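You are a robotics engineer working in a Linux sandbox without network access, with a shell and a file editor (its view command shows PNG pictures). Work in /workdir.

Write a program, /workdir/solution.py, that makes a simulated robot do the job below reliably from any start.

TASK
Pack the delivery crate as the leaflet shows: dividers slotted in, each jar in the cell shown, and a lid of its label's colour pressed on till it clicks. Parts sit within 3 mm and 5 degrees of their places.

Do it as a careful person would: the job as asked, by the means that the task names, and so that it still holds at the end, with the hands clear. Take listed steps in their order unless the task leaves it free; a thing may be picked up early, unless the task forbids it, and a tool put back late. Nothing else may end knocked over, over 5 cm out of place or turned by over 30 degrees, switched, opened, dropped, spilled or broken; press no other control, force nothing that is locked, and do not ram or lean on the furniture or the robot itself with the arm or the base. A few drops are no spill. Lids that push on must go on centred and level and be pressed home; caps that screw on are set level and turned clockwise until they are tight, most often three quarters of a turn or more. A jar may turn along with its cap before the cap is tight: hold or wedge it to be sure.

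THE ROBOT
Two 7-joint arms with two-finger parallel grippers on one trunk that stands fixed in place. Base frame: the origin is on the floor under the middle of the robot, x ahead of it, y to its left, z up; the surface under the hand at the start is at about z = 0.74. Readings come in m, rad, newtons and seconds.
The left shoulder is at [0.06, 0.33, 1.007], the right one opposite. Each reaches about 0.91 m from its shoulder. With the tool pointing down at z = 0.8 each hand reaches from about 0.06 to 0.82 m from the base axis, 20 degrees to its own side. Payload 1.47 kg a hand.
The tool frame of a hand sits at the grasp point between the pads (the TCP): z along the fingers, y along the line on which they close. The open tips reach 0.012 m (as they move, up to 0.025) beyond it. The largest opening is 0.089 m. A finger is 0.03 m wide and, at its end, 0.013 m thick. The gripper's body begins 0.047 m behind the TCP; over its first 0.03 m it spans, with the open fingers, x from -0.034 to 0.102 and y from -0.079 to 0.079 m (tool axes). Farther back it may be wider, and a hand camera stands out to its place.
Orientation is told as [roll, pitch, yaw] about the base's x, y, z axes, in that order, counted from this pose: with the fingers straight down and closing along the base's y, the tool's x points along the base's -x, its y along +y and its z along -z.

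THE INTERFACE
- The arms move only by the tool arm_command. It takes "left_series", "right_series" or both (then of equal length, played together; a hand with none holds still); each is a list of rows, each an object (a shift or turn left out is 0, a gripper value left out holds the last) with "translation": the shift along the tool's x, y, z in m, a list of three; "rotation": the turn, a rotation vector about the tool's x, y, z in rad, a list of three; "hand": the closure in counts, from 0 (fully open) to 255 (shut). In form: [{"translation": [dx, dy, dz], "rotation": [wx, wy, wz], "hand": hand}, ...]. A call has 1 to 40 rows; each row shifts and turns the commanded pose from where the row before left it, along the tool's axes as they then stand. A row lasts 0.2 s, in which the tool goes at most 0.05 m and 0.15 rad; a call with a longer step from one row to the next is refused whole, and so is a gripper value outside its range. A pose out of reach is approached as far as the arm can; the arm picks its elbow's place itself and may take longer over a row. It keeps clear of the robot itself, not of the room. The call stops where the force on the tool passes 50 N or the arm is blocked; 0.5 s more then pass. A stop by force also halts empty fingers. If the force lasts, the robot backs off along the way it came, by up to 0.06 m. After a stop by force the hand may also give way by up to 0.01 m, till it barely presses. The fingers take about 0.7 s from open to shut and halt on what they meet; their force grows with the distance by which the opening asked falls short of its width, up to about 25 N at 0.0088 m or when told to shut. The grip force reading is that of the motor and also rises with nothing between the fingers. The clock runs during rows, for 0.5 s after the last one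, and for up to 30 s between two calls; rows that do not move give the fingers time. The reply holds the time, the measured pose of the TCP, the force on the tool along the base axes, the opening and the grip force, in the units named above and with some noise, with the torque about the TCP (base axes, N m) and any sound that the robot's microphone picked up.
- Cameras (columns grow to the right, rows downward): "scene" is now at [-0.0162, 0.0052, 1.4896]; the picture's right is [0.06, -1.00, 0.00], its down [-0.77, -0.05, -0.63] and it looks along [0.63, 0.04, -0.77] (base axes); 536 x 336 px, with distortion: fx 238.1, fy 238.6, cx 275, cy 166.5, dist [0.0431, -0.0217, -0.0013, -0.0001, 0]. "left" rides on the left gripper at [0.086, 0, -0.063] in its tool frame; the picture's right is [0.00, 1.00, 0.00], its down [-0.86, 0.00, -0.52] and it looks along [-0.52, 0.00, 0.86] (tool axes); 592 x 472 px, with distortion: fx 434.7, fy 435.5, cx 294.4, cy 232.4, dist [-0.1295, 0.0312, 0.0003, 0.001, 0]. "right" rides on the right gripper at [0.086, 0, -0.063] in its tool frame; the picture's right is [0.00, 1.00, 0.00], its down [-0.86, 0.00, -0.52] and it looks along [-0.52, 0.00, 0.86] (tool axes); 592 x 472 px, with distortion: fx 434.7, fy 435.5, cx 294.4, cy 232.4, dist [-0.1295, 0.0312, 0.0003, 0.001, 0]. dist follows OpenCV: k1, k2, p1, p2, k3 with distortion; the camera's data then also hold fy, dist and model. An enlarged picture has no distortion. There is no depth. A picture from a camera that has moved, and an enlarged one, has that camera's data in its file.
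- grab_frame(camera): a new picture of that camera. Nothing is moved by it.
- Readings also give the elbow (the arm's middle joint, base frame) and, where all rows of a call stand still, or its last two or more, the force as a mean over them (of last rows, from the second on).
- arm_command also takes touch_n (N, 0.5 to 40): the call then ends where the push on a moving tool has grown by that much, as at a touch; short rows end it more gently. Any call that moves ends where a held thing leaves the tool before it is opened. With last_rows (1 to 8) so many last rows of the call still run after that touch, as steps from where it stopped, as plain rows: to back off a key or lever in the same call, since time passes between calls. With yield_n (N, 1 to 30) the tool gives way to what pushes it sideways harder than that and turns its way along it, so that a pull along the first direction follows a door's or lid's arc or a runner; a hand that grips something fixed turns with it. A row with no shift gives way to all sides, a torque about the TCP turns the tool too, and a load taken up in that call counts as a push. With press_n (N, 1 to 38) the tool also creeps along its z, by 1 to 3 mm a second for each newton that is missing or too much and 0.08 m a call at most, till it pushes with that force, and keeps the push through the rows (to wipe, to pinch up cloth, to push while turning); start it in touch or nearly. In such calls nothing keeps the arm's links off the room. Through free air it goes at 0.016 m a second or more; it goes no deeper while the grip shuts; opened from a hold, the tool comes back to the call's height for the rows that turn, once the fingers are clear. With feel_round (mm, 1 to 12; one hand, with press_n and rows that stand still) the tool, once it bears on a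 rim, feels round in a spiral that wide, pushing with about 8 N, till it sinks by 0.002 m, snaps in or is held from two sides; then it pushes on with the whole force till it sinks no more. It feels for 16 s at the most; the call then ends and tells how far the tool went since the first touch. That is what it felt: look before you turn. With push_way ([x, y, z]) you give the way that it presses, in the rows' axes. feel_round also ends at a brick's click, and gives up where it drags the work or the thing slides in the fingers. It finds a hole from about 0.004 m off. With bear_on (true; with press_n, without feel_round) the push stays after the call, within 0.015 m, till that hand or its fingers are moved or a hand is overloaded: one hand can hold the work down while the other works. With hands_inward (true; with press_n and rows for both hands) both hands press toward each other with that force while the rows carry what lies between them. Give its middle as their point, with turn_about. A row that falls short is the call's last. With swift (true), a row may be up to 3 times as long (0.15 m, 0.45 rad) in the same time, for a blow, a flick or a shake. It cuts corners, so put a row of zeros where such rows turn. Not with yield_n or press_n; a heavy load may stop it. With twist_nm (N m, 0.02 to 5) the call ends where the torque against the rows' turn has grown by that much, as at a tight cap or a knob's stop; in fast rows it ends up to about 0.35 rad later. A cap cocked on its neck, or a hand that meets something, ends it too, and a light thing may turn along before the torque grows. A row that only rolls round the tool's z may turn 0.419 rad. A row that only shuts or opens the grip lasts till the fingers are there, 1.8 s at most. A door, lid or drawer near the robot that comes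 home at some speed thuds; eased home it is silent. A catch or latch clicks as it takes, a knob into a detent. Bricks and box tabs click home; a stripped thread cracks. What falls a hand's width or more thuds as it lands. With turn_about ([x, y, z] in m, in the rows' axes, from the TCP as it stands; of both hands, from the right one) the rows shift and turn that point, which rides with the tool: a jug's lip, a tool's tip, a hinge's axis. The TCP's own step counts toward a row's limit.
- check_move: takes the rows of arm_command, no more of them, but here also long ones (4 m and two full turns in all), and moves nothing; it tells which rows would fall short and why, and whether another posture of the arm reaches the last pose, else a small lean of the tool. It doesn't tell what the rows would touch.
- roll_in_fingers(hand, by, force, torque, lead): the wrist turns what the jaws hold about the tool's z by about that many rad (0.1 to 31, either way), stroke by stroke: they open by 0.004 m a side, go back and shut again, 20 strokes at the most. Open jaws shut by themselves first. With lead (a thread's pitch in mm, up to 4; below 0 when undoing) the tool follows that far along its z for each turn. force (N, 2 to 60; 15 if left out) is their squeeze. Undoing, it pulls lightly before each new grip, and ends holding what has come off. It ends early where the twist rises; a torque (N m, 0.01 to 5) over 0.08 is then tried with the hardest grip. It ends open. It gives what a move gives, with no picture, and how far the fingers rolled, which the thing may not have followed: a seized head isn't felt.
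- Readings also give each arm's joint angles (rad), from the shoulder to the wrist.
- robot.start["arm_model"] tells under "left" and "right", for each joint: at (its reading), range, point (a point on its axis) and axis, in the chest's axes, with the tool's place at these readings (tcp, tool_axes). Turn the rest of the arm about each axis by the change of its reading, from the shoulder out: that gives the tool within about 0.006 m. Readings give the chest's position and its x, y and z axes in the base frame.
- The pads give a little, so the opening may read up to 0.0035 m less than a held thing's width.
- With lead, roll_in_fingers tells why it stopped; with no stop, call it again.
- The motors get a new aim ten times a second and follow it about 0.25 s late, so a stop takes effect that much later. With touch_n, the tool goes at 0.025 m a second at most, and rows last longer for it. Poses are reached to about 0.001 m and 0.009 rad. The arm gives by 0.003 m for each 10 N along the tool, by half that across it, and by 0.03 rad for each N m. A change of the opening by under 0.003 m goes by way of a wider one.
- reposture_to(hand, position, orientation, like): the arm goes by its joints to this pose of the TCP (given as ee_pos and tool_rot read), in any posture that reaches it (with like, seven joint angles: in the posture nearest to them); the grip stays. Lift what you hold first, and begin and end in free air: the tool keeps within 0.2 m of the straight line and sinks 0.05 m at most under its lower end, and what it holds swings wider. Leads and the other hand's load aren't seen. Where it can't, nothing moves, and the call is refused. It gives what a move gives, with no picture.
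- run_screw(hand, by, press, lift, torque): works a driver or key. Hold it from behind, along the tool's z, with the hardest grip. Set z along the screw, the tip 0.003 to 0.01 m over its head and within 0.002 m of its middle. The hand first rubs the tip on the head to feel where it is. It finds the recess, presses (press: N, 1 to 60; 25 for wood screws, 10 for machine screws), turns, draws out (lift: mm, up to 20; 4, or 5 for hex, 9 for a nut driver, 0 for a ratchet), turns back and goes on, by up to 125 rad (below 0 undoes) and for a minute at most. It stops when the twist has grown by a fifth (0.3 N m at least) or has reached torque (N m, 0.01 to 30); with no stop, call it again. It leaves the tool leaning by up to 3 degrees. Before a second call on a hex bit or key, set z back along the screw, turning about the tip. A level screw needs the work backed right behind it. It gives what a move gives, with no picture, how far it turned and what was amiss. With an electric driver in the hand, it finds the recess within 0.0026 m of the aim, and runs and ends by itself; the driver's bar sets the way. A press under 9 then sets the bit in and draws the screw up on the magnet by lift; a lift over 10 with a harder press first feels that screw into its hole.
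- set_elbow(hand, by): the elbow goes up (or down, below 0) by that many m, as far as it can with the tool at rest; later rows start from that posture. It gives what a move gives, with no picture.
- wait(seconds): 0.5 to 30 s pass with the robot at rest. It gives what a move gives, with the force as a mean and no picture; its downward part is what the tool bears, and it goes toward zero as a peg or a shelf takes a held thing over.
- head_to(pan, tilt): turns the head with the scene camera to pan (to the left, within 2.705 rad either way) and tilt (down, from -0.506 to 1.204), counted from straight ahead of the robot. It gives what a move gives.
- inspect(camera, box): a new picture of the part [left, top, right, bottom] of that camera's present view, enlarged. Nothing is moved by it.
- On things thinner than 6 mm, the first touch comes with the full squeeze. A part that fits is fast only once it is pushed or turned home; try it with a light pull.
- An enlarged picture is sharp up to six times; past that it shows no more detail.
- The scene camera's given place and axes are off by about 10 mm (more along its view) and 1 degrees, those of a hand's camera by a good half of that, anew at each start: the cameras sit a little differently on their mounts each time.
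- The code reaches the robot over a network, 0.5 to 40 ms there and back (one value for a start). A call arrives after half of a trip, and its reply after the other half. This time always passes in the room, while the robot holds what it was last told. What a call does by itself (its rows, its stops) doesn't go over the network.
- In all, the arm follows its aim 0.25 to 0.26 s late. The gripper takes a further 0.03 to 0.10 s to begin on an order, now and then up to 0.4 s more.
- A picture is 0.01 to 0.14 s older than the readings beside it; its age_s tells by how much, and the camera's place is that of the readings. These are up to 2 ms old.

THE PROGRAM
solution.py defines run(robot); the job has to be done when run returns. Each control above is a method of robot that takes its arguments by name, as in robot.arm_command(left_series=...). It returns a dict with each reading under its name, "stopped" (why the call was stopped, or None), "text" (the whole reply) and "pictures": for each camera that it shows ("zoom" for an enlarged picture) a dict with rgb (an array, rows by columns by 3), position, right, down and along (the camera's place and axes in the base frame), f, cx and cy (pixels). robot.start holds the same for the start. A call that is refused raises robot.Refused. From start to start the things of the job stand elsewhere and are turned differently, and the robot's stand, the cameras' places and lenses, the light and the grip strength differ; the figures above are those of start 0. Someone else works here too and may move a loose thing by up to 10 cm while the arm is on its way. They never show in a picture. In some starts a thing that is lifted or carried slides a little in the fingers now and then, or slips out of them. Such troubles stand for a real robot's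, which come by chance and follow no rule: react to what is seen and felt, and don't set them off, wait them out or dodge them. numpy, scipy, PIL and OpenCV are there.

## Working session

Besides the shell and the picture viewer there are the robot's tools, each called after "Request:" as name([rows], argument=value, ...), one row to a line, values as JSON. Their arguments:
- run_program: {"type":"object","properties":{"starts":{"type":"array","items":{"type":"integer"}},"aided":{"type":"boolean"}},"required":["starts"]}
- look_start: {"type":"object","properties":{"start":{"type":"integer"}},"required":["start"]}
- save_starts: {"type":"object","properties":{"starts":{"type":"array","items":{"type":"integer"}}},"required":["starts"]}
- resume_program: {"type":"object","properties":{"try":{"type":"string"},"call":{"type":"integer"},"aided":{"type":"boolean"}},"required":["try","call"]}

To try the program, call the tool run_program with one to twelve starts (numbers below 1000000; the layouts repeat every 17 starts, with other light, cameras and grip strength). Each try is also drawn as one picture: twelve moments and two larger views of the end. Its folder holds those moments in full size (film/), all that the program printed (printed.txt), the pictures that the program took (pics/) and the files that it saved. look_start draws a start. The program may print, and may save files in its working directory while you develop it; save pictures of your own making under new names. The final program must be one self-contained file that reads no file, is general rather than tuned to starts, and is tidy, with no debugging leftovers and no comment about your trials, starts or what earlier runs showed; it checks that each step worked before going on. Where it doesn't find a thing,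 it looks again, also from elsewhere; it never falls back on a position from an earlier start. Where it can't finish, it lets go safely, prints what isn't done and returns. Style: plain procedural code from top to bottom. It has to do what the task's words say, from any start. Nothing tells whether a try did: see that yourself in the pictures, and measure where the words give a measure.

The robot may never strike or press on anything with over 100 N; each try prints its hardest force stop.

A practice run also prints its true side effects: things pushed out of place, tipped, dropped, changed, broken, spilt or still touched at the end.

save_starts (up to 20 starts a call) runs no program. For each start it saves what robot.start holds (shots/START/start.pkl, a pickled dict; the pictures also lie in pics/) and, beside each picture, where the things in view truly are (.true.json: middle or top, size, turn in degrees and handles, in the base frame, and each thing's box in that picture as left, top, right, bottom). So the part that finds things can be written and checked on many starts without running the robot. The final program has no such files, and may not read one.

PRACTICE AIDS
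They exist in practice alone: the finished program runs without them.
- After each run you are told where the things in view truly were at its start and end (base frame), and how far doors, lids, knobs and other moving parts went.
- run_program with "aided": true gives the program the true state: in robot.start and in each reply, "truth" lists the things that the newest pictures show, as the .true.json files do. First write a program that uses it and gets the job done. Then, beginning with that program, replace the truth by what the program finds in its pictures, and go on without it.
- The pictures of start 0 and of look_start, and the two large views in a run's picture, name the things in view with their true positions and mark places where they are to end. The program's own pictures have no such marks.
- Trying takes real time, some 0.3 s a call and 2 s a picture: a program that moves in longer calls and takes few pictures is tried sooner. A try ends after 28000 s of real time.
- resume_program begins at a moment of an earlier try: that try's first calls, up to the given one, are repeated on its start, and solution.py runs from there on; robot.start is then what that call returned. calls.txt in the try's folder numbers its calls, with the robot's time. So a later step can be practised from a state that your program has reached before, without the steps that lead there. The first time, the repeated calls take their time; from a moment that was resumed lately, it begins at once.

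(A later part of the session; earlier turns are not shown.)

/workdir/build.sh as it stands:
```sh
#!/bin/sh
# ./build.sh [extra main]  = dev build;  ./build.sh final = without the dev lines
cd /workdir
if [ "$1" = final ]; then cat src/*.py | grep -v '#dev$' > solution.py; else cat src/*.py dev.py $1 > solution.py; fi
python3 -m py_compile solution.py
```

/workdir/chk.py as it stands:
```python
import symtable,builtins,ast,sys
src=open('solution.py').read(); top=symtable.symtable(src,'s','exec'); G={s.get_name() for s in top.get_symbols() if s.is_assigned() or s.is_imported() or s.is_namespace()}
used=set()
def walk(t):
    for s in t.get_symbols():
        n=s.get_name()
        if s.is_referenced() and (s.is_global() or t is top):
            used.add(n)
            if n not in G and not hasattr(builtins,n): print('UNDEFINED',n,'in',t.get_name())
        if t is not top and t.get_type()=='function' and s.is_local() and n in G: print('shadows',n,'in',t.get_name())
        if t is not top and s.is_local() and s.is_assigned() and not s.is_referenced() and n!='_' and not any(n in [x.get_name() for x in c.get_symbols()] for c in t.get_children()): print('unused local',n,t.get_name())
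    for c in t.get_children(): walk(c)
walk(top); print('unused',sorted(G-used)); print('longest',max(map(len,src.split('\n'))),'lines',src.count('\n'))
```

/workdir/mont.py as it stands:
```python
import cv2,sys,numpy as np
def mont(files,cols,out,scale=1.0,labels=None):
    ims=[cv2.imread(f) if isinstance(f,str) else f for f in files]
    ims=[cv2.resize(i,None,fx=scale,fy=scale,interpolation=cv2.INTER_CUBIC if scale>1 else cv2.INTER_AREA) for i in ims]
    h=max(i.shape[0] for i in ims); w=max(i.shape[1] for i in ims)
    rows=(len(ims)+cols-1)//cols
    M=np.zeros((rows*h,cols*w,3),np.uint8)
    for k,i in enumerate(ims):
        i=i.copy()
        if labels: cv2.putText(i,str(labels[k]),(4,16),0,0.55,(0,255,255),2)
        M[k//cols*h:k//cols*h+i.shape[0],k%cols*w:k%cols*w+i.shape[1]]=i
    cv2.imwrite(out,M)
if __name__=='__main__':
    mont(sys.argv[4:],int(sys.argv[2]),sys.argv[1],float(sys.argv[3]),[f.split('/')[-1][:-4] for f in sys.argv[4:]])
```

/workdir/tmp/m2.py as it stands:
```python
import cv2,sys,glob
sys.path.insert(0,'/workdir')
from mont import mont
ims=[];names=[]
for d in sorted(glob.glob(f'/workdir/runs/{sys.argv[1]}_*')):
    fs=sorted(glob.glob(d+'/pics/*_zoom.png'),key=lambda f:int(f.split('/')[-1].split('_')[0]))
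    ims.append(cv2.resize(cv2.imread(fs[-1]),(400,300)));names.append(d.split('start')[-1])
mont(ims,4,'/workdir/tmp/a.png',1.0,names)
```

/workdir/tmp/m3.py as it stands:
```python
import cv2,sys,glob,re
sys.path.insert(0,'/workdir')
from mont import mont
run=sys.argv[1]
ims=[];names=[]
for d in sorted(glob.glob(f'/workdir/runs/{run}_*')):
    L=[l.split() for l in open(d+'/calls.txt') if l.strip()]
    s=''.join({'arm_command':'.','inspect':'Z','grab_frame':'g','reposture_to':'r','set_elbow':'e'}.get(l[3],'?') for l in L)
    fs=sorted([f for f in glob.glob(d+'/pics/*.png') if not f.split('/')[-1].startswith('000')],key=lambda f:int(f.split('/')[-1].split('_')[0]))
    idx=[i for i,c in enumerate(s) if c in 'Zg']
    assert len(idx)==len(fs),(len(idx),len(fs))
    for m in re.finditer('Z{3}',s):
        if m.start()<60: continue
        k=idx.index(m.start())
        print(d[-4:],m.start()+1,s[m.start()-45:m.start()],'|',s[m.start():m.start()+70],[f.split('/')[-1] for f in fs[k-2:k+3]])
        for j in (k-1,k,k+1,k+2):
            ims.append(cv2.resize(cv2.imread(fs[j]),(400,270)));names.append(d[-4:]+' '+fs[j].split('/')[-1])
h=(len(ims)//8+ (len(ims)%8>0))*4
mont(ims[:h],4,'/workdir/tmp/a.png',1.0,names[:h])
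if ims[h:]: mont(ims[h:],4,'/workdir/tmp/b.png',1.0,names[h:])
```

```bash
cd /workdir; ./build.sh final; python3 chk.py | grep -E "UNDEF|^unused \["; grep -nE "#dev|[^.]log\(|Spy|checkpoint|dump\(|known\['tag'\]|open\(" solution.py; cp solution.py tmp/final_040.py; diff tmp/final_037.py solution.py; ls runs | grep -E "start(171[2-6]|204[0-9]|205[0-9])$"
```

```text
unused ['rim_points', 'run']
1791,1793c1791,1797
<         start = tool_of(hand)
<         if feel_to(robot, hand, start[:3, 3] + way * (far + 0.006), 4 if thing is part else 12, 0.003):
<             known["missed"][hand].append(tool)
---
>         start, force = tool_of(hand), 4 if thing is part else 12
>         end = start[:3, 3] + way * (far + 0.006)
>         if feel_to(robot, hand, end, force, 0.003):
>             # Finger tips that have caught on a tray's rim go on a little higher.
>             settle(robot, hand, shifted(tool_of(hand), (UP - way) * 0.002), tries=1)
>             if feel_to(robot, hand, end + UP * 0.002, force, 0.003):
>                 known["missed"][hand].append(tool)
```

Request:
run_program(starts=[1712,1713,1714,1715,1716,2040,2043,2046,2047,2048,2049,2051])

```text
start 1712: the program ran to its end; ended at 2080 s after 1028 calls; force stops 0; side effects: none; picture: runs/040_start1712/film.png
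truly, at the start (base frame, m): delivery crate middle [0.513, -0.054, 0.759], turned -91.0 degrees; long divider middle [0.644, -0.045, 0.767], turned -88.0 degrees; short divider middle [0.68, -0.044, 0.767], turned -88.0 degrees; short divider middle [0.716, -0.042, 0.767], turned -88.0 degrees; short divider middle [0.752, -0.041, 0.767], turned -88.0 degrees; yellow label jar middle [0.73, 0.453, 0.779], turned -1.0 degrees; red label jar middle [0.5, 0.327, 0.783], turned 32.0 degrees; green label jar middle [0.66, 0.175, 0.783], turned -166.0 degrees; blue label jar middle [0.488, 0.466, 0.779], turned -143.0 degrees; green label jar middle [0.741, 0.349, 0.783], turned 104.0 degrees; yellow label jar middle [0.477, 0.176, 0.783], turned 140.0 degrees; blue label jar middle [0.824, 0.14, 0.779], turned -9.0 degrees; red label jar middle [0.602, 0.272, 0.783], turned 178.0 degrees; yellow jar lid middle [0.571, -0.369, 0.751], turned 8.0 degrees; red jar lid middle [0.799, -0.192, 0.747], turned 51.0 degrees; green jar lid middle [0.472, -0.456, 0.751], turned 5.0 degrees
truly, at the end (base frame, m): delivery crate middle [0.51, -0.055, 0.759], turned -92.0 degrees; long divider middle [0.51, -0.055, 0.769], turned -92.0 degrees; short divider middle [0.512, 0.014, 0.769], turned 178.0 degrees; short divider middle [0.51, -0.056, 0.769], turned 178.0 degrees; short divider middle [0.507, -0.125, 0.769], turned 179.0 degrees; yellow label jar middle [0.476, -0.018, 0.787], turned -3.0 degrees; red label jar middle [0.547, -0.021, 0.787], turned 23.0 degrees; green label jar middle [0.544, -0.09, 0.787], turned 169.0 degrees; blue label jar middle [0.542, -0.16, 0.787], turned -145.0 degrees; green label jar middle [0.478, 0.05, 0.787], turned 12.0 degrees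; yellow label jar middle [0.547, 0.048, 0.787], turned 139.0 degrees; blue label jar middle [0.473, -0.089, 0.787], turned 78.0 degrees; red label jar middle [0.473, -0.158, 0.787], turned -176.0 degrees; yellow jar lid middle [0.476, -0.018, 0.822], turned 6.0 degrees; red jar lid middle [0.473, -0.158, 0.822], turned -34.0 degrees; green jar lid middle [0.478, 0.05, 0.822], turned -6.0 degrees
The crate is packed.

start 1713: the program ran to its end; ended at 1411 s after 721 calls; force stops 0; side effects: none; picture: runs/040_start1713/film.png
truly, at the start (base frame, m): delivery crate middle [0.448, -0.062, 0.759], turned -88.0 degrees; long divider middle [0.6, -0.044, 0.767], turned -99.0 degrees; short divider middle [0.635, -0.05, 0.767], turned -99.0 degrees; short divider middle [0.671, -0.056, 0.767], turned -99.0 degrees; short divider middle [0.706, -0.062, 0.767], turned -99.0 degrees; yellow label jar middle [0.672, 0.356, 0.783], turned -130.0 degrees; red label jar middle [0.449, 0.348, 0.783], turned -38.0 degrees; green label jar middle [0.632, 0.157, 0.783], turned 178.0 degrees; blue label jar middle [0.488, 0.183, 0.783], turned 141.0 degrees; green label jar middle [0.564, 0.29, 0.783], turned 137.0 degrees; yellow label jar middle [0.676, 0.252, 0.783], turned -67.0 degrees; blue label jar middle [0.627, 0.473, 0.779], turned -16.0 degrees; red label jar middle [0.477, 0.259, 0.783], turned -92.0 degrees; yellow jar lid middle [0.536, -0.374, 0.751], turned 9.0 degrees; red jar lid middle [0.77, -0.198, 0.747], turned -91.0 degrees; green jar lid middle [0.635, -0.261, 0.751], turned 82.0 degrees
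truly, at the end (base frame, m): delivery crate middle [0.447, -0.062, 0.759], turned -88.0 degrees; long divider middle [0.447, -0.062, 0.769], turned -88.0 degrees; short divider middle [0.444, 0.008, 0.769], turned -178.0 degrees; short divider middle [0.446, -0.062, 0.769], turned -178.0 degrees; short divider middle [0.449, -0.132, 0.769], turned -178.0 degrees; yellow label jar middle [0.478, 0.045, 0.787], turned -127.0 degrees; red label jar middle [0.48, -0.026, 0.787], turned -35.0 degrees; green label jar middle [0.408, 0.042, 0.787], turned 89.0 degrees; blue label jar middle [0.485, -0.167, 0.787], turned 134.0 degrees; green label jar middle [0.484, -0.096, 0.787], turned 139.0 degrees; yellow label jar middle [0.41, -0.028, 0.787], turned -155.0 degrees; blue label jar middle [0.413, -0.099, 0.787], turned -13.0 degrees; red label jar middle [0.415, -0.169, 0.787], turned -82.0 degrees; yellow jar lid middle [0.478, 0.045, 0.822], turned 3.0 degrees; red jar lid middle [0.415, -0.169, 0.822], turned -88.0 degrees; green jar lid middle [0.408, 0.042, 0.822], turned 39.0 degrees
The crate is packed.

start 1714: the program ran to its end; ended at 1696 s after 800 calls; force stops 0; side effects: none; picture: runs/040_start1714/film.png
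truly, at the start (base frame, m): delivery crate middle [0.499, 0.017, 0.759], turned 89.0 degrees; long divider middle [0.638, 0.007, 0.767], turned -85.0 degrees; short divider middle [0.673, 0.01, 0.767], turned -85.0 degrees; short divider middle [0.709, 0.013, 0.767], turned -85.0 degrees; short divider middle [0.745, 0.016, 0.767], turned -85.0 degrees; yellow label jar middle [0.593, 0.347, 0.783], turned -163.0 degrees; red label jar middle [0.5, 0.399, 0.783], turned -90.0 degrees; green label jar middle [0.681, 0.209, 0.783], turned 163.0 degrees; blue label jar middle [0.737, 0.327, 0.783], turned 128.0 degrees; green label jar middle [0.596, 0.482, 0.779], turned 152.0 degrees; yellow label jar middle [0.76, 0.138, 0.779], turned -78.0 degrees; blue label jar middle [0.591, 0.218, 0.783], turned -64.0 degrees; red label jar middle [0.479, 0.28, 0.783], turned 66.0 degrees; yellow jar lid middle [0.5, -0.315, 0.751], turned -90.0 degrees; red jar lid middle [0.7, -0.231, 0.751], turned -90.0 degrees; green jar lid middle [0.646, -0.449, 0.752], turned 0.0 degrees
truly, at the end (base frame, m): delivery crate middle [0.499, 0.017, 0.759], turned 89.0 degrees; long divider middle [0.499, 0.017, 0.769], turned -91.0 degrees; short divider middle [0.498, -0.053, 0.769], turned 179.0 degrees; short divider middle [0.499, 0.017, 0.769], turned -1.0 degrees; short divider middle [0.5, 0.086, 0.769], turned 0.0 degrees; yellow label jar middle [0.462, -0.088, 0.787], turned -163.0 degrees; red label jar middle [0.534, 0.122, 0.787], turned -91.0 degrees; green label jar middle [0.534, -0.088, 0.787], turned 170.0 degrees; blue label jar middle [0.534, 0.052, 0.787], turned 127.0 degrees; green label jar middle [0.465, 0.053, 0.787], turned 152.0 degrees; yellow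 label jar middle [0.533, -0.019, 0.787], turned 4.0 degrees; blue label jar middle [0.465, 0.124, 0.787], turned -64.0 degrees; red label jar middle [0.464, -0.017, 0.787], turned 65.0 degrees; yellow jar lid middle [0.462, -0.088, 0.822], turned -85.0 degrees; red jar lid middle [0.464, -0.017, 0.822], turned -92.0 degrees; green jar lid middle [0.465, 0.053, 0.822], turned 8.0 degrees
The crate is packed.

start 1715: the program ran to its end; ended at 1492 s after 754 calls; force stops 0; side effects: none; picture: runs/040_start1715/film.png
truly, at the start (base frame, m): delivery crate middle [0.494, -0.056, 0.759], turned -89.0 degrees; long divider middle [0.646, -0.05, 0.767], turned -90.0 degrees; short divider middle [0.682, -0.05, 0.767], turned -90.0 degrees; short divider middle [0.718, -0.05, 0.767], turned -90.0 degrees; short divider middle [0.754, -0.05, 0.767], turned -90.0 degrees; yellow label jar middle [0.6, 0.265, 0.783], turned -115.0 degrees; red label jar middle [0.479, 0.346, 0.783], turned 26.0 degrees; green label jar middle [0.67, 0.347, 0.783], turned 76.0 degrees; blue label jar middle [0.714, 0.083, 0.779], turned 140.0 degrees; green label jar middle [0.571, 0.362, 0.783], turned -178.0 degrees; yellow label jar middle [0.583, 0.485, 0.779], turned -76.0 degrees; blue label jar middle [0.6, 0.181, 0.783], turned -115.0 degrees; red label jar middle [0.505, 0.237, 0.783], turned 41.0 degrees; yellow jar lid middle [0.473, -0.437, 0.751], turned 8.0 degrees; red jar lid middle [0.769, -0.19, 0.747], turned 128.0 degrees; green jar lid middle [0.588, -0.295, 0.751], turned 40.0 degrees
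truly, at the end (base frame, m): delivery crate middle [0.494, -0.057, 0.759], turned -89.0 degrees; long divider middle [0.494, -0.057, 0.769], turned -89.0 degrees; short divider middle [0.493, 0.012, 0.769], turned -179.0 degrees; short divider middle [0.493, -0.058, 0.769], turned -179.0 degrees; short divider middle [0.494, -0.128, 0.769], turned -179.0 degrees; yellow label jar middle [0.459, -0.022, 0.787], turned -114.0 degrees; red label jar middle [0.528, -0.022, 0.787], turned 27.0 degrees; green label jar middle [0.457, 0.048, 0.787], turned -12.0 degrees; blue label jar middle [0.459, -0.093, 0.787], turned 51.0 degrees; green label jar middle [0.53, -0.091, 0.787], turned -177.0 degrees; yellow label jar middle [0.527, 0.049, 0.787], turned -76.0 degrees; blue label jar middle [0.53, -0.161, 0.787], turned -145.0 degrees; red label jar middle [0.46, -0.162, 0.787], turned 50.0 degrees; yellow jar lid middle [0.459, -0.022, 0.822], turned 47.0 degrees; red jar lid middle [0.46, -0.162, 0.822], turned 136.0 degrees; green jar lid middle [0.53, -0.091, 0.822], turned 40.0 degrees
The crate is packed.

start 1716: the program ran to its end; ended at 1203 s after 623 calls; force stops 0; side effects: none; picture: runs/040_start1716/film.png
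truly, at the start (base frame, m): delivery crate middle [0.453, -0.001, 0.759], turned -87.0 degrees; long divider middle [0.596, 0.0, 0.767], turned -90.0 degrees; short divider middle [0.632, 0.0, 0.767], turned -90.0 degrees; short divider middle [0.668, 0.0, 0.767], turned -90.0 degrees; short divider middle [0.704, 0.0, 0.767], turned -90.0 degrees; yellow label jar middle [0.638, 0.349, 0.783], turned 73.0 degrees; red label jar middle [0.412, 0.334, 0.783], turned -83.0 degrees; green label jar middle [0.646, 0.265, 0.783], turned -62.0 degrees; blue label jar middle [0.446, 0.255, 0.783], turned -112.0 degrees; green label jar middle [0.493, 0.362, 0.783], turned 172.0 degrees; yellow label jar middle [0.673, 0.15, 0.779], turned 140.0 degrees; blue label jar middle [0.559, 0.276, 0.783], turned -15.0 degrees; red label jar middle [0.609, 0.425, 0.783], turned -84.0 degrees; yellow jar lid middle [0.545, -0.311, 0.751], turned -93.0 degrees; red jar lid middle [0.755, -0.221, 0.747], turned -96.0 degrees; green jar lid middle [0.55, -0.231, 0.751], turned -90.0 degrees
truly, at the end (base frame, m): delivery crate middle [0.453, -0.001, 0.759], turned -87.0 degrees; long divider middle [0.452, 0.0, 0.769], turned -87.0 degrees; short divider middle [0.449, 0.069, 0.769], turned 3.0 degrees; short divider middle [0.452, 0.0, 0.769], turned 3.0 degrees; short divider middle [0.455, -0.07, 0.769], turned 3.0 degrees; yellow label jar middle [0.483, 0.107, 0.787], turned 77.0 degrees; red label jar middle [0.486, 0.037, 0.787], turned -80.0 degrees; green label jar middle [0.412, 0.103, 0.787], turned -149.0 degrees; blue label jar middle [0.492, -0.103, 0.787], turned -79.0 degrees; green label jar middle [0.49, -0.033, 0.787], turned 175.0 degrees; yellow label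 jar middle [0.417, 0.034, 0.787], turned 53.0 degrees; blue label jar middle [0.419, -0.037, 0.787], turned -12.0 degrees; red label jar middle [0.423, -0.107, 0.787], turned -60.0 degrees; yellow jar lid middle [0.417, 0.034, 0.822], turned -90.0 degrees; red jar lid middle [0.486, 0.037, 0.822], turned -63.0 degrees; green jar lid middle [0.412, 0.103, 0.822], turned -103.0 degrees
The crate is packed.

start 2040: the program ran to its end; ended at 1352 s after 700 calls; force stops 0; side effects: none; picture: runs/040_start2040/film.png
truly, at the start (base frame, m): delivery crate middle [0.499, -0.06, 0.759], turned -90.0 degrees; long divider middle [0.646, -0.05, 0.767], turned -90.0 degrees; short divider middle [0.682, -0.05, 0.767], turned -90.0 degrees; short divider middle [0.718, -0.05, 0.767], turned -90.0 degrees; short divider middle [0.754, -0.05, 0.767], turned -90.0 degrees; yellow label jar middle [0.735, 0.366, 0.783], turned 79.0 degrees; red label jar middle [0.486, 0.28, 0.783], turned 96.0 degrees; green label jar middle [0.714, 0.077, 0.779], turned -83.0 degrees; blue label jar middle [0.674, 0.47, 0.779], turned -47.0 degrees; green label jar middle [0.61, 0.278, 0.783], turned 160.0 degrees; yellow label jar middle [0.7, 0.265, 0.783], turned -65.0 degrees; blue label jar middle [0.71, 0.186, 0.783], turned -95.0 degrees; red label jar middle [0.455, 0.449, 0.779], turned 95.0 degrees; yellow jar lid middle [0.471, -0.337, 0.751], turned -179.0 degrees; red jar lid middle [0.702, -0.188, 0.747], turned 75.0 degrees; green jar lid middle [0.626, -0.301, 0.751], turned -6.0 degrees
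truly, at the end (base frame, m): delivery crate middle [0.499, -0.06, 0.759], turned -90.0 degrees; long divider middle [0.499, -0.059, 0.769], turned -90.0 degrees; short divider middle [0.499, 0.011, 0.769], turned 180.0 degrees; short divider middle [0.499, -0.059, 0.769], turned -180.0 degrees; short divider middle [0.498, -0.129, 0.769], turned -180.0 degrees; yellow label jar middle [0.464, -0.024, 0.787], turned 79.0 degrees; red label jar middle [0.465, -0.164, 0.787], turned 104.0 degrees; green label jar middle [0.465, 0.046, 0.787], turned -83.0 degrees; blue label jar middle [0.534, -0.163, 0.787], turned -47.0 degrees; green label jar middle [0.535, -0.094, 0.787], turned 160.0 degrees; yellow label jar middle [0.535, 0.046, 0.787], turned -65.0 degrees; blue label jar middle [0.464, -0.094, 0.787], turned -5.0 degrees; red label jar middle [0.533, -0.024, 0.787], turned 95.0 degrees; yellow jar lid middle [0.535, 0.046, 0.822], turned -142.0 degrees; red jar lid middle [0.533, -0.024, 0.822], turned 67.0 degrees; green jar lid middle [0.535, -0.094, 0.822], turned -5.0 degrees
The crate is packed.

start 2043: the program ran to its end; ended at 1459 s after 735 calls; force stops 0; side effects: none; picture: runs/040_start2043/film.png
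truly, at the start (base frame, m): delivery crate middle [0.505, 0.039, 0.759], turned -88.0 degrees; long divider middle [0.646, 0.05, 0.767], turned -90.0 degrees; short divider middle [0.682, 0.05, 0.767], turned -90.0 degrees; short divider middle [0.718, 0.05, 0.767], turned -90.0 degrees; short divider middle [0.754, 0.05, 0.767], turned -90.0 degrees; yellow label jar middle [0.6, 0.365, 0.783], turned -115.0 degrees; red label jar middle [0.46, 0.562, 0.779], turned 63.0 degrees; green label jar middle [0.759, 0.197, 0.779], turned 177.0 degrees; blue label jar middle [0.505, 0.269, 0.783], turned 125.0 degrees; green label jar middle [0.644, 0.453, 0.783], turned 8.0 degrees; yellow label jar middle [0.722, 0.281, 0.783], turned 21.0 degrees; blue label jar middle [0.6, 0.281, 0.783], turned -115.0 degrees; red label jar middle [0.569, 0.465, 0.783], turned -173.0 degrees; yellow jar lid middle [0.627, -0.493, 0.747], turned 52.0 degrees; red jar lid middle [0.76, -0.08, 0.747], turned -81.0 degrees; green jar lid middle [0.689, -0.366, 0.751], turned 18.0 degrees
truly, at the end (base frame, m): delivery crate middle [0.505, 0.039, 0.759], turned -88.0 degrees; long divider middle [0.505, 0.039, 0.769], turned -88.0 degrees; short divider middle [0.502, 0.109, 0.769], turned 3.0 degrees; short divider middle [0.505, 0.039, 0.769], turned 2.0 degrees; short divider middle [0.508, -0.031, 0.769], turned 2.0 degrees; yellow label jar middle [0.537, 0.147, 0.787], turned -113.0 degrees; red label jar middle [0.538, 0.077, 0.787], turned 65.0 degrees; green label jar middle [0.467, 0.144, 0.787], turned 179.0 degrees; blue label jar middle [0.544, -0.064, 0.787], turned 127.0 degrees; green label jar middle [0.541, 0.007, 0.787], turned 11.0 degrees; yellow label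 jar middle [0.468, 0.073, 0.787], turned 22.0 degrees; blue label jar middle [0.471, 0.003, 0.787], turned 157.0 degrees; red label jar middle [0.474, -0.066, 0.787], turned -162.0 degrees; yellow jar lid middle [0.537, 0.147, 0.822], turned 47.0 degrees; red jar lid middle [0.474, -0.066, 0.822], turned -79.0 degrees; green jar lid middle [0.467, 0.144, 0.822], turned -18.0 degrees
The crate is packed.

start 2046: the program ran to its end; ended at 1487 s after 766 calls; force stops 0; side effects: none; picture: runs/040_start2046/film.png
truly, at the start (base frame, m): delivery crate middle [0.52, 0.05, 0.759], turned -90.0 degrees; long divider middle [0.643, 0.057, 0.767], turned -84.0 degrees; short divider middle [0.678, 0.061, 0.767], turned -84.0 degrees; short divider middle [0.714, 0.065, 0.767], turned -84.0 degrees; short divider middle [0.75, 0.07, 0.767], turned -84.0 degrees; yellow label jar middle [0.619, 0.61, 0.779], turned 1.0 degrees; red label jar middle [0.645, 0.285, 0.783], turned 178.0 degrees; green label jar middle [0.738, 0.318, 0.783], turned -34.0 degrees; blue label jar middle [0.738, 0.45, 0.783], turned 122.0 degrees; green label jar middle [0.61, 0.541, 0.779], turned -90.0 degrees; yellow label jar middle [0.505, 0.343, 0.783], turned -151.0 degrees; blue label jar middle [0.587, 0.442, 0.783], turned 92.0 degrees; red label jar middle [0.789, 0.191, 0.779], turned -87.0 degrees; yellow jar lid middle [0.62, -0.263, 0.751], turned 160.0 degrees; red jar lid middle [0.633, -0.157, 0.751], turned 111.0 degrees; green jar lid middle [0.5, -0.239, 0.751], turned 50.0 degrees
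truly, at the end (base frame, m): delivery crate middle [0.52, 0.05, 0.759], turned -90.0 degrees; long divider middle [0.52, 0.05, 0.769], turned -90.0 degrees; short divider middle [0.519, 0.119, 0.769], turned 0.0 degrees; short divider middle [0.52, 0.049, 0.769], turned 0.0 degrees; short divider middle [0.519, -0.021, 0.769], turned 0.0 degrees; yellow label jar middle [0.486, 0.086, 0.787], turned 1.0 degrees; red label jar middle [0.555, 0.086, 0.787], turned 177.0 degrees; green label jar middle [0.485, 0.155, 0.787], turned -34.0 degrees; blue label jar middle [0.485, 0.015, 0.787], turned 122.0 degrees; green label jar middle [0.554, 0.015, 0.787], turned -89.0 degrees; yellow label jar middle [0.556, 0.155, 0.787], turned -151.0 degrees; blue label jar middle [0.555, -0.056, 0.787], turned 108.0 degrees; red label jar middle [0.484, -0.055, 0.787], turned -56.0 degrees; yellow jar lid middle [0.556, 0.155, 0.822], turned 160.0 degrees; red jar lid middle [0.555, 0.086, 0.822], turned 111.0 degrees; green jar lid middle [0.554, 0.015, 0.822], turned 50.0 degrees
The crate is packed.

start 2047: the program ran to its end; ended at 1287 s after 646 calls; force stops 0; side effects: none; picture: runs/040_start2047/film.png
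truly, at the start (base frame, m): delivery crate middle [0.525, 0.043, 0.759], turned -96.0 degrees; long divider middle [0.646, 0.05, 0.767], turned -90.0 degrees; short divider middle [0.682, 0.05, 0.767], turned -90.0 degrees; short divider middle [0.718, 0.05, 0.767], turned -90.0 degrees; short divider middle [0.754, 0.05, 0.767], turned -90.0 degrees; yellow label jar middle [0.819, 0.318, 0.779], turned -162.0 degrees; red label jar middle [0.461, 0.461, 0.783], turned -42.0 degrees; green label jar middle [0.73, 0.183, 0.779], turned 95.0 degrees; blue label jar middle [0.699, 0.474, 0.783], turned -140.0 degrees; green label jar middle [0.555, 0.488, 0.783], turned 109.0 degrees; yellow label jar middle [0.609, 0.393, 0.783], turned 38.0 degrees; blue label jar middle [0.463, 0.296, 0.783], turned -47.0 degrees; red label jar middle [0.484, 0.383, 0.783], turned -89.0 degrees; yellow jar lid middle [0.521, -0.259, 0.751], turned -64.0 degrees; red jar lid middle [0.666, -0.161, 0.751], turned 71.0 degrees; green jar lid middle [0.757, -0.102, 0.747], turned 36.0 degrees
truly, at the end (base frame, m): delivery crate middle [0.525, 0.043, 0.759], turned -96.0 degrees; long divider middle [0.525, 0.043, 0.769], turned -96.0 degrees; short divider middle [0.532, 0.112, 0.769], turned -6.0 degrees; short divider middle [0.525, 0.043, 0.769], turned -6.0 degrees; short divider middle [0.518, -0.027, 0.769], turned -5.0 degrees; yellow label jar middle [0.494, 0.081, 0.787], turned -123.0 degrees; red label jar middle [0.563, 0.074, 0.787], turned -48.0 degrees; green label jar middle [0.5, 0.152, 0.787], turned -1.0 degrees; blue label jar middle [0.487, 0.011, 0.787], turned -147.0 degrees; green label jar middle [0.557, 0.005, 0.787], turned 103.0 degrees; yellow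 label jar middle [0.57, 0.145, 0.787], turned 33.0 degrees; blue label jar middle [0.551, -0.065, 0.787], turned -45.0 degrees; red label jar middle [0.48, -0.058, 0.787], turned -87.0 degrees; yellow jar lid middle [0.494, 0.081, 0.822], turned -70.0 degrees; red jar lid middle [0.563, 0.074, 0.822], turned 72.0 degrees; green jar lid middle [0.5, 0.152, 0.822], turned 8.0 degrees
The crate is packed.

start 2048: the program ran to its end; ended at 1267 s after 667 calls; force stops 0; side effects: none; picture: runs/040_start2048/film.png
truly, at the start (base frame, m): delivery crate middle [0.47, 0.0, 0.759], turned -90.0 degrees; long divider middle [0.593, 0.008, 0.767], turned -87.0 degrees; short divider middle [0.629, 0.01, 0.767], turned -87.0 degrees; short divider middle [0.665, 0.012, 0.767], turned -87.0 degrees; short divider middle [0.701, 0.014, 0.767], turned -87.0 degrees; yellow label jar middle [0.756, 0.161, 0.779], turned 174.0 degrees; red label jar middle [0.598, 0.541, 0.779], turned 146.0 degrees; green label jar middle [0.528, 0.31, 0.783], turned -77.0 degrees; blue label jar middle [0.66, 0.147, 0.779], turned -84.0 degrees; green label jar middle [0.452, 0.227, 0.783], turned -24.0 degrees; yellow label jar middle [0.682, 0.309, 0.783], turned 39.0 degrees; blue label jar middle [0.55, 0.231, 0.783], turned -115.0 degrees; red label jar middle [0.423, 0.343, 0.783], turned 72.0 degrees; yellow jar lid middle [0.606, -0.512, 0.747], turned -161.0 degrees; red jar lid middle [0.626, -0.222, 0.751], turned -10.0 degrees; green jar lid middle [0.555, -0.222, 0.751], turned -93.0 degrees
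truly, at the end (base frame, m): delivery crate middle [0.47, 0.0, 0.759], turned -90.0 degrees; long divider middle [0.47, 0.0, 0.769], turned -90.0 degrees; short divider middle [0.47, 0.07, 0.769], turned 0.0 degrees; short divider middle [0.47, 0.0, 0.769], turned 0.0 degrees; short divider middle [0.47, -0.07, 0.769], turned 0.0 degrees; yellow label jar middle [0.436, 0.035, 0.787], turned 152.0 degrees; red label jar middle [0.435, -0.105, 0.787], turned 154.0 degrees; green label jar middle [0.436, 0.106, 0.787], turned 13.0 degrees; blue label jar middle [0.435, -0.036, 0.787], turned -172.0 degrees; green label jar middle [0.505, -0.035, 0.787], turned -24.0 degrees; yellow label jar middle [0.505, 0.107, 0.787], turned 39.0 degrees; blue label jar middle [0.505, -0.104, 0.787], turned -115.0 degrees; red label jar middle [0.505, 0.035, 0.787], turned 73.0 degrees; yellow jar lid middle [0.505, 0.107, 0.822], turned -162.0 degrees; red jar lid middle [0.435, -0.105, 0.822], turned -33.0 degrees; green jar lid middle [0.436, 0.106, 0.822], turned -93.0 degrees
The crate is packed.

start 2049: the program ran to its end; ended at 1636 s after 829 calls; force stops 0; side effects: none; picture: runs/040_start2049/film.png
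truly, at the start (base frame, m): delivery crate middle [0.518, -0.059, 0.759], turned -90.0 degrees; long divider middle [0.646, -0.05, 0.767], turned -90.0 degrees; short divider middle [0.682, -0.05, 0.767], turned -90.0 degrees; short divider middle [0.718, -0.05, 0.767], turned -90.0 degrees; short divider middle [0.754, -0.05, 0.767], turned -90.0 degrees; yellow label jar middle [0.686, 0.365, 0.783], turned -139.0 degrees; red label jar middle [0.5, 0.349, 0.783], turned -90.0 degrees; green label jar middle [0.506, 0.445, 0.779], turned -161.0 degrees; blue label jar middle [0.656, 0.278, 0.783], turned 24.0 degrees; green label jar middle [0.81, 0.206, 0.779], turned -3.0 degrees; yellow label jar middle [0.737, 0.083, 0.779], turned 134.0 degrees; blue label jar middle [0.614, 0.159, 0.783], turned -143.0 degrees; red label jar middle [0.576, 0.336, 0.783], turned 174.0 degrees; yellow jar lid middle [0.584, -0.463, 0.751], turned -17.0 degrees; red jar lid middle [0.813, -0.273, 0.747], turned 176.0 degrees; green jar lid middle [0.729, -0.199, 0.747], turned 150.0 degrees
truly, at the end (base frame, m): delivery crate middle [0.518, -0.059, 0.759], turned -90.0 degrees; long divider middle [0.518, -0.059, 0.769], turned -90.0 degrees; short divider middle [0.518, 0.01, 0.769], turned -180.0 degrees; short divider middle [0.519, -0.06, 0.769], turned -180.0 degrees; short divider middle [0.52, -0.129, 0.769], turned -179.0 degrees; yellow label jar middle [0.553, 0.046, 0.787], turned -143.0 degrees; red label jar middle [0.553, -0.024, 0.787], turned -94.0 degrees; green label jar middle [0.553, -0.093, 0.787], turned -161.0 degrees; blue label jar middle [0.484, -0.095, 0.787], turned 115.0 degrees; green label jar middle [0.484, 0.046, 0.787], turned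 57.0 degrees; yellow label jar middle [0.483, -0.024, 0.787], turned -144.0 degrees; blue label jar middle [0.554, -0.165, 0.787], turned 180.0 degrees; red label jar middle [0.483, -0.163, 0.787], turned 177.0 degrees; yellow jar lid middle [0.553, 0.046, 0.822], turned -24.0 degrees; red jar lid middle [0.483, -0.163, 0.822], turned 116.0 degrees; green jar lid middle [0.553, -0.093, 0.822], turned 142.0 degrees
The crate is packed.

start 2051: the program ran to its end; ended at 1423 s after 722 calls; force stops 0; side effects: none; picture: runs/040_start2051/film.png
truly, at the start (base frame, m): delivery crate middle [0.484, 0.035, 0.759], turned -91.0 degrees; long divider middle [0.596, 0.05, 0.767], turned -90.0 degrees; short divider middle [0.632, 0.05, 0.767], turned -90.0 degrees; short divider middle [0.668, 0.05, 0.767], turned -90.0 degrees; short divider middle [0.704, 0.05, 0.767], turned -90.0 degrees; yellow label jar middle [0.633, 0.564, 0.779], turned -29.0 degrees; red label jar middle [0.442, 0.432, 0.783], turned -124.0 degrees; green label jar middle [0.54, 0.444, 0.783], turned -170.0 degrees; blue label jar middle [0.431, 0.276, 0.783], turned -61.0 degrees; green label jar middle [0.655, 0.35, 0.783], turned 119.0 degrees; yellow label jar middle [0.448, 0.579, 0.779], turned -68.0 degrees; blue label jar middle [0.548, 0.353, 0.783], turned -147.0 degrees; red label jar middle [0.64, 0.437, 0.783], turned -79.0 degrees; yellow jar lid middle [0.442, -0.255, 0.751], turned -17.0 degrees; red jar lid middle [0.628, -0.481, 0.747], turned -110.0 degrees; green jar lid middle [0.643, -0.181, 0.751], turned -44.0 degrees
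truly, at the end (base frame, m): delivery crate middle [0.484, 0.035, 0.759], turned -91.0 degrees; long divider middle [0.484, 0.035, 0.769], turned -91.0 degrees; short divider middle [0.485, 0.104, 0.769], turned -1.0 degrees; short divider middle [0.484, 0.035, 0.769], turned -1.0 degrees; short divider middle [0.483, -0.036, 0.769], turned -1.0 degrees; yellow label jar middle [0.45, 0.071, 0.787], turned -30.0 degrees; red label jar middle [0.521, 0.07, 0.787], turned -125.0 degrees; green label jar middle [0.519, -0.001, 0.787], turned -170.0 degrees; blue label jar middle [0.517, -0.071, 0.787], turned -58.0 degrees; green label jar middle [0.451, 0.14, 0.787], turned 119.0 degrees; yellow label jar middle [0.52, 0.14, 0.787], turned -74.0 degrees; blue label jar middle [0.449, 0.0, 0.787], turned -149.0 degrees; red label jar middle [0.448, -0.07, 0.787], turned -72.0 degrees; yellow jar lid middle [0.45, 0.071, 0.822], turned -3.0 degrees; red jar lid middle [0.521, 0.07, 0.822], turned -95.0 degrees; green jar lid middle [0.519, -0.001, 0.822], turned -43.0 degrees
The crate is packed.
```

```bash
cd /workdir; cmp solution.py runs/040_start2051/solution.py && echo same file; cat > tmp/truth40.py <<'EOF'
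import numpy as np
T = {
1712: ([0.51,-0.055,-92],[(0.51,-0.055),(0.512,0.014),(0.51,-0.056),(0.507,-0.125)],[(0.476,-0.018),(0.547,-0.021),(0.544,-0.09),(0.542,-0.16),(0.478,0.05),(0.547,0.048),(0.473,-0.089),(0.473,-0.158)]),
1713: ([0.447,-0.062,-88],[(0.447,-0.062),(0.444,0.008),(0.446,-0.062),(0.449,-0.132)],[(0.478,0.045),(0.48,-0.026),(0.408,0.042),(0.485,-0.167),(0.484,-0.096),(0.41,-0.028),(0.413,-0.099),(0.415,-0.169)]),
1714: ([0.499,0.017,89],[(0.499,0.017),(0.498,-0.053),(0.499,0.017),(0.5,0.086)],[(0.462,-0.088),(0.534,0.122),(0.534,-0.088),(0.534,0.052),(0.465,0.053),(0.533,-0.019),(0.465,0.124),(0.464,-0.017)]),
1715: ([0.494,-0.057,-89],[(0.494,-0.057),(0.493,0.012),(0.493,-0.058),(0.494,-0.128)],[(0.459,-0.022),(0.528,-0.022),(0.457,0.048),(0.459,-0.093),(0.53,-0.091),(0.527,0.049),(0.53,-0.161),(0.46,-0.162)]),
1716: ([0.453,-0.001,-87],[(0.452,0.0),(0.449,0.069),(0.452,0.0),(0.455,-0.07)],[(0.483,0.107),(0.486,0.037),(0.412,0.103),(0.492,-0.103),(0.49,-0.033),(0.417,0.034),(0.419,-0.037),(0.423,-0.107)]),
2040: ([0.499,-0.06,-90],[(0.499,-0.059),(0.499,0.011),(0.499,-0.059),(0.498,-0.129)],[(0.464,-0.024),(0.465,-0.164),(0.465,0.046),(0.534,-0.163),(0.535,-0.094),(0.535,0.046),(0.464,-0.094),(0.533,-0.024)]),
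2043: ([0.505,0.039,-88],[(0.505,0.039),(0.502,0.109),(0.505,0.039),(0.508,-0.031)],[(0.537,0.147),(0.538,0.077),(0.467,0.144),(0.544,-0.064),(0.541,0.007),(0.468,0.073),(0.471,0.003),(0.474,-0.066)]),
2046: ([0.52,0.05,-90],[(0.52,0.05),(0.519,0.119),(0.52,0.049),(0.519,-0.021)],[(0.486,0.086),(0.555,0.086),(0.485,0.155),(0.485,0.015),(0.554,0.015),(0.556,0.155),(0.555,-0.056),(0.484,-0.055)]),
2047: ([0.525,0.043,-96],[(0.525,0.043),(0.532,0.112),(0.525,0.043),(0.518,-0.027)],[(0.494,0.081),(0.563,0.074),(0.5,0.152),(0.487,0.011),(0.557,0.005),(0.57,0.145),(0.551,-0.065),(0.48,-0.058)]),
2048: ([0.47,0.0,-90],[(0.47,0.0),(0.47,0.07),(0.47,0.0),(0.47,-0.07)],[(0.436,0.035),(0.435,-0.105),(0.436,0.106),(0.435,-0.036),(0.505,-0.035),(0.505,0.107),(0.505,-0.104),(0.505,0.035)]),
2049: ([0.518,-0.059,-90],[(0.518,-0.059),(0.518,0.01),(0.519,-0.06),(0.52,-0.129)],[(0.553,0.046),(0.553,-0.024),(0.553,-0.093),(0.484,-0.095),(0.484,0.046),(0.483,-0.024),(0.554,-0.165),(0.483,-0.163)]),
2051: ([0.484,0.035,-91],[(0.484,0.035),(0.485,0.104),(0.484,0.035),(0.483,-0.036)],[(0.45,0.071),(0.521,0.07),(0.519,-0.001),(0.517,-0.071),(0.451,0.14),(0.52,0.14),(0.449,0.0),(0.448,-0.07)]),
}
EOF
sed -n '/^cols/,$p' tmp/truth37.py >> tmp/truth40.py; python3 tmp/truth40.py; python3 tmp/m2.py 040; cp tmp/a.png tmp/ends.png; python3 tmp/m3.py 040
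```

```text
same file
1712 div max 1.1 jar max 1.8 YRGB GYBR
1713 div max 1.0 jar max 1.4 YRGB GYBR
1714 div max 1.0 jar max 1.9 YRGB GYBR
1715 div max 1.6 jar max 1.0 YRGB GYBR
1716 div max 1.9 jar max 2.0 YRGB GYBR
2040 div max 1.4 jar max 2.0 YRGB GYBR
2043 div max 0.6 jar max 2.0 YRGB GYBR
2046 div max 1.4 jar max 1.4 YRGB GYBR
2047 div max 0.7 jar max 2.2 YRGB GYBR
2048 div max 0.0 jar max 2.0 YRGB GYBR
2049 div max 2.0 jar max 1.4 YRGB GYBR
2051 div max 1.0 jar max 1.5 YRGB GYBR
1713 217 ..........gZ..g...gr.....Zgr.r.....gZ.g...g.. | ZZZ..g.g..g.g...Z.g.g.g.g...r.....Zgr.rrrr.....gZ...g...gr.....Zgr.r.. ['244_left.png', '249_left.png', '252_zoom.png', '253_zoom.png', '254_zoom.png']
1714 236 Zgr.r.....gZ.g...gr.....Zgr.rr.....gZ.g...g.. | ZZZ....g.g..g.g...Z.g.g.g.g...r.....Zgr.rrrr.....gZ.g...gr.....Zgr.rr. ['265_left.png', '270_left.png', '273_zoom.png', '274_zoom.png', '275_zoom.png']
1714 405 ............................................. | ZZZ....g.g.....g.g.Z.g.g.g.g...r.......gZ....gZr.rrrr........gZ.g...gr ['394_right.png', '398_right.png', '453_zoom.png', '454_zoom.png', '455_zoom.png']
2043 312 .gZ..g...gr........gZr.r......gZ.g...gr...... | ZZZ.g.g...g.g.Z.g.g.g.g...r.......gZ....gZr.r..r..r..r......gZ.g...gr. ['340_right.png', '344_right.png', '353_zoom.png', '354_zoom.png', '355_zoom.png']
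2049 156 .g...gr......gZrrrr...........gZ.g...gr...... | ZZZ.g..g.....g..g.Z...g.g...r.....r......Z...gZrrrr...........gZ...r.. ['174_right.png', '179_right.png', '187_zoom.png', '188_zoom.png', '190_zoom.png']
2051 300 r.....gZ...g...gr.....Zgr.rrrr.....gZ.g...g.. | ZZZ....g.g....g.g...Z.g.g.g.g...r.......Zgr.rrrr.....gZ..g.....gr..... ['332_left.png', '336_left.png', '339_zoom.png', '340_zoom.png', '341_zoom.png']
```

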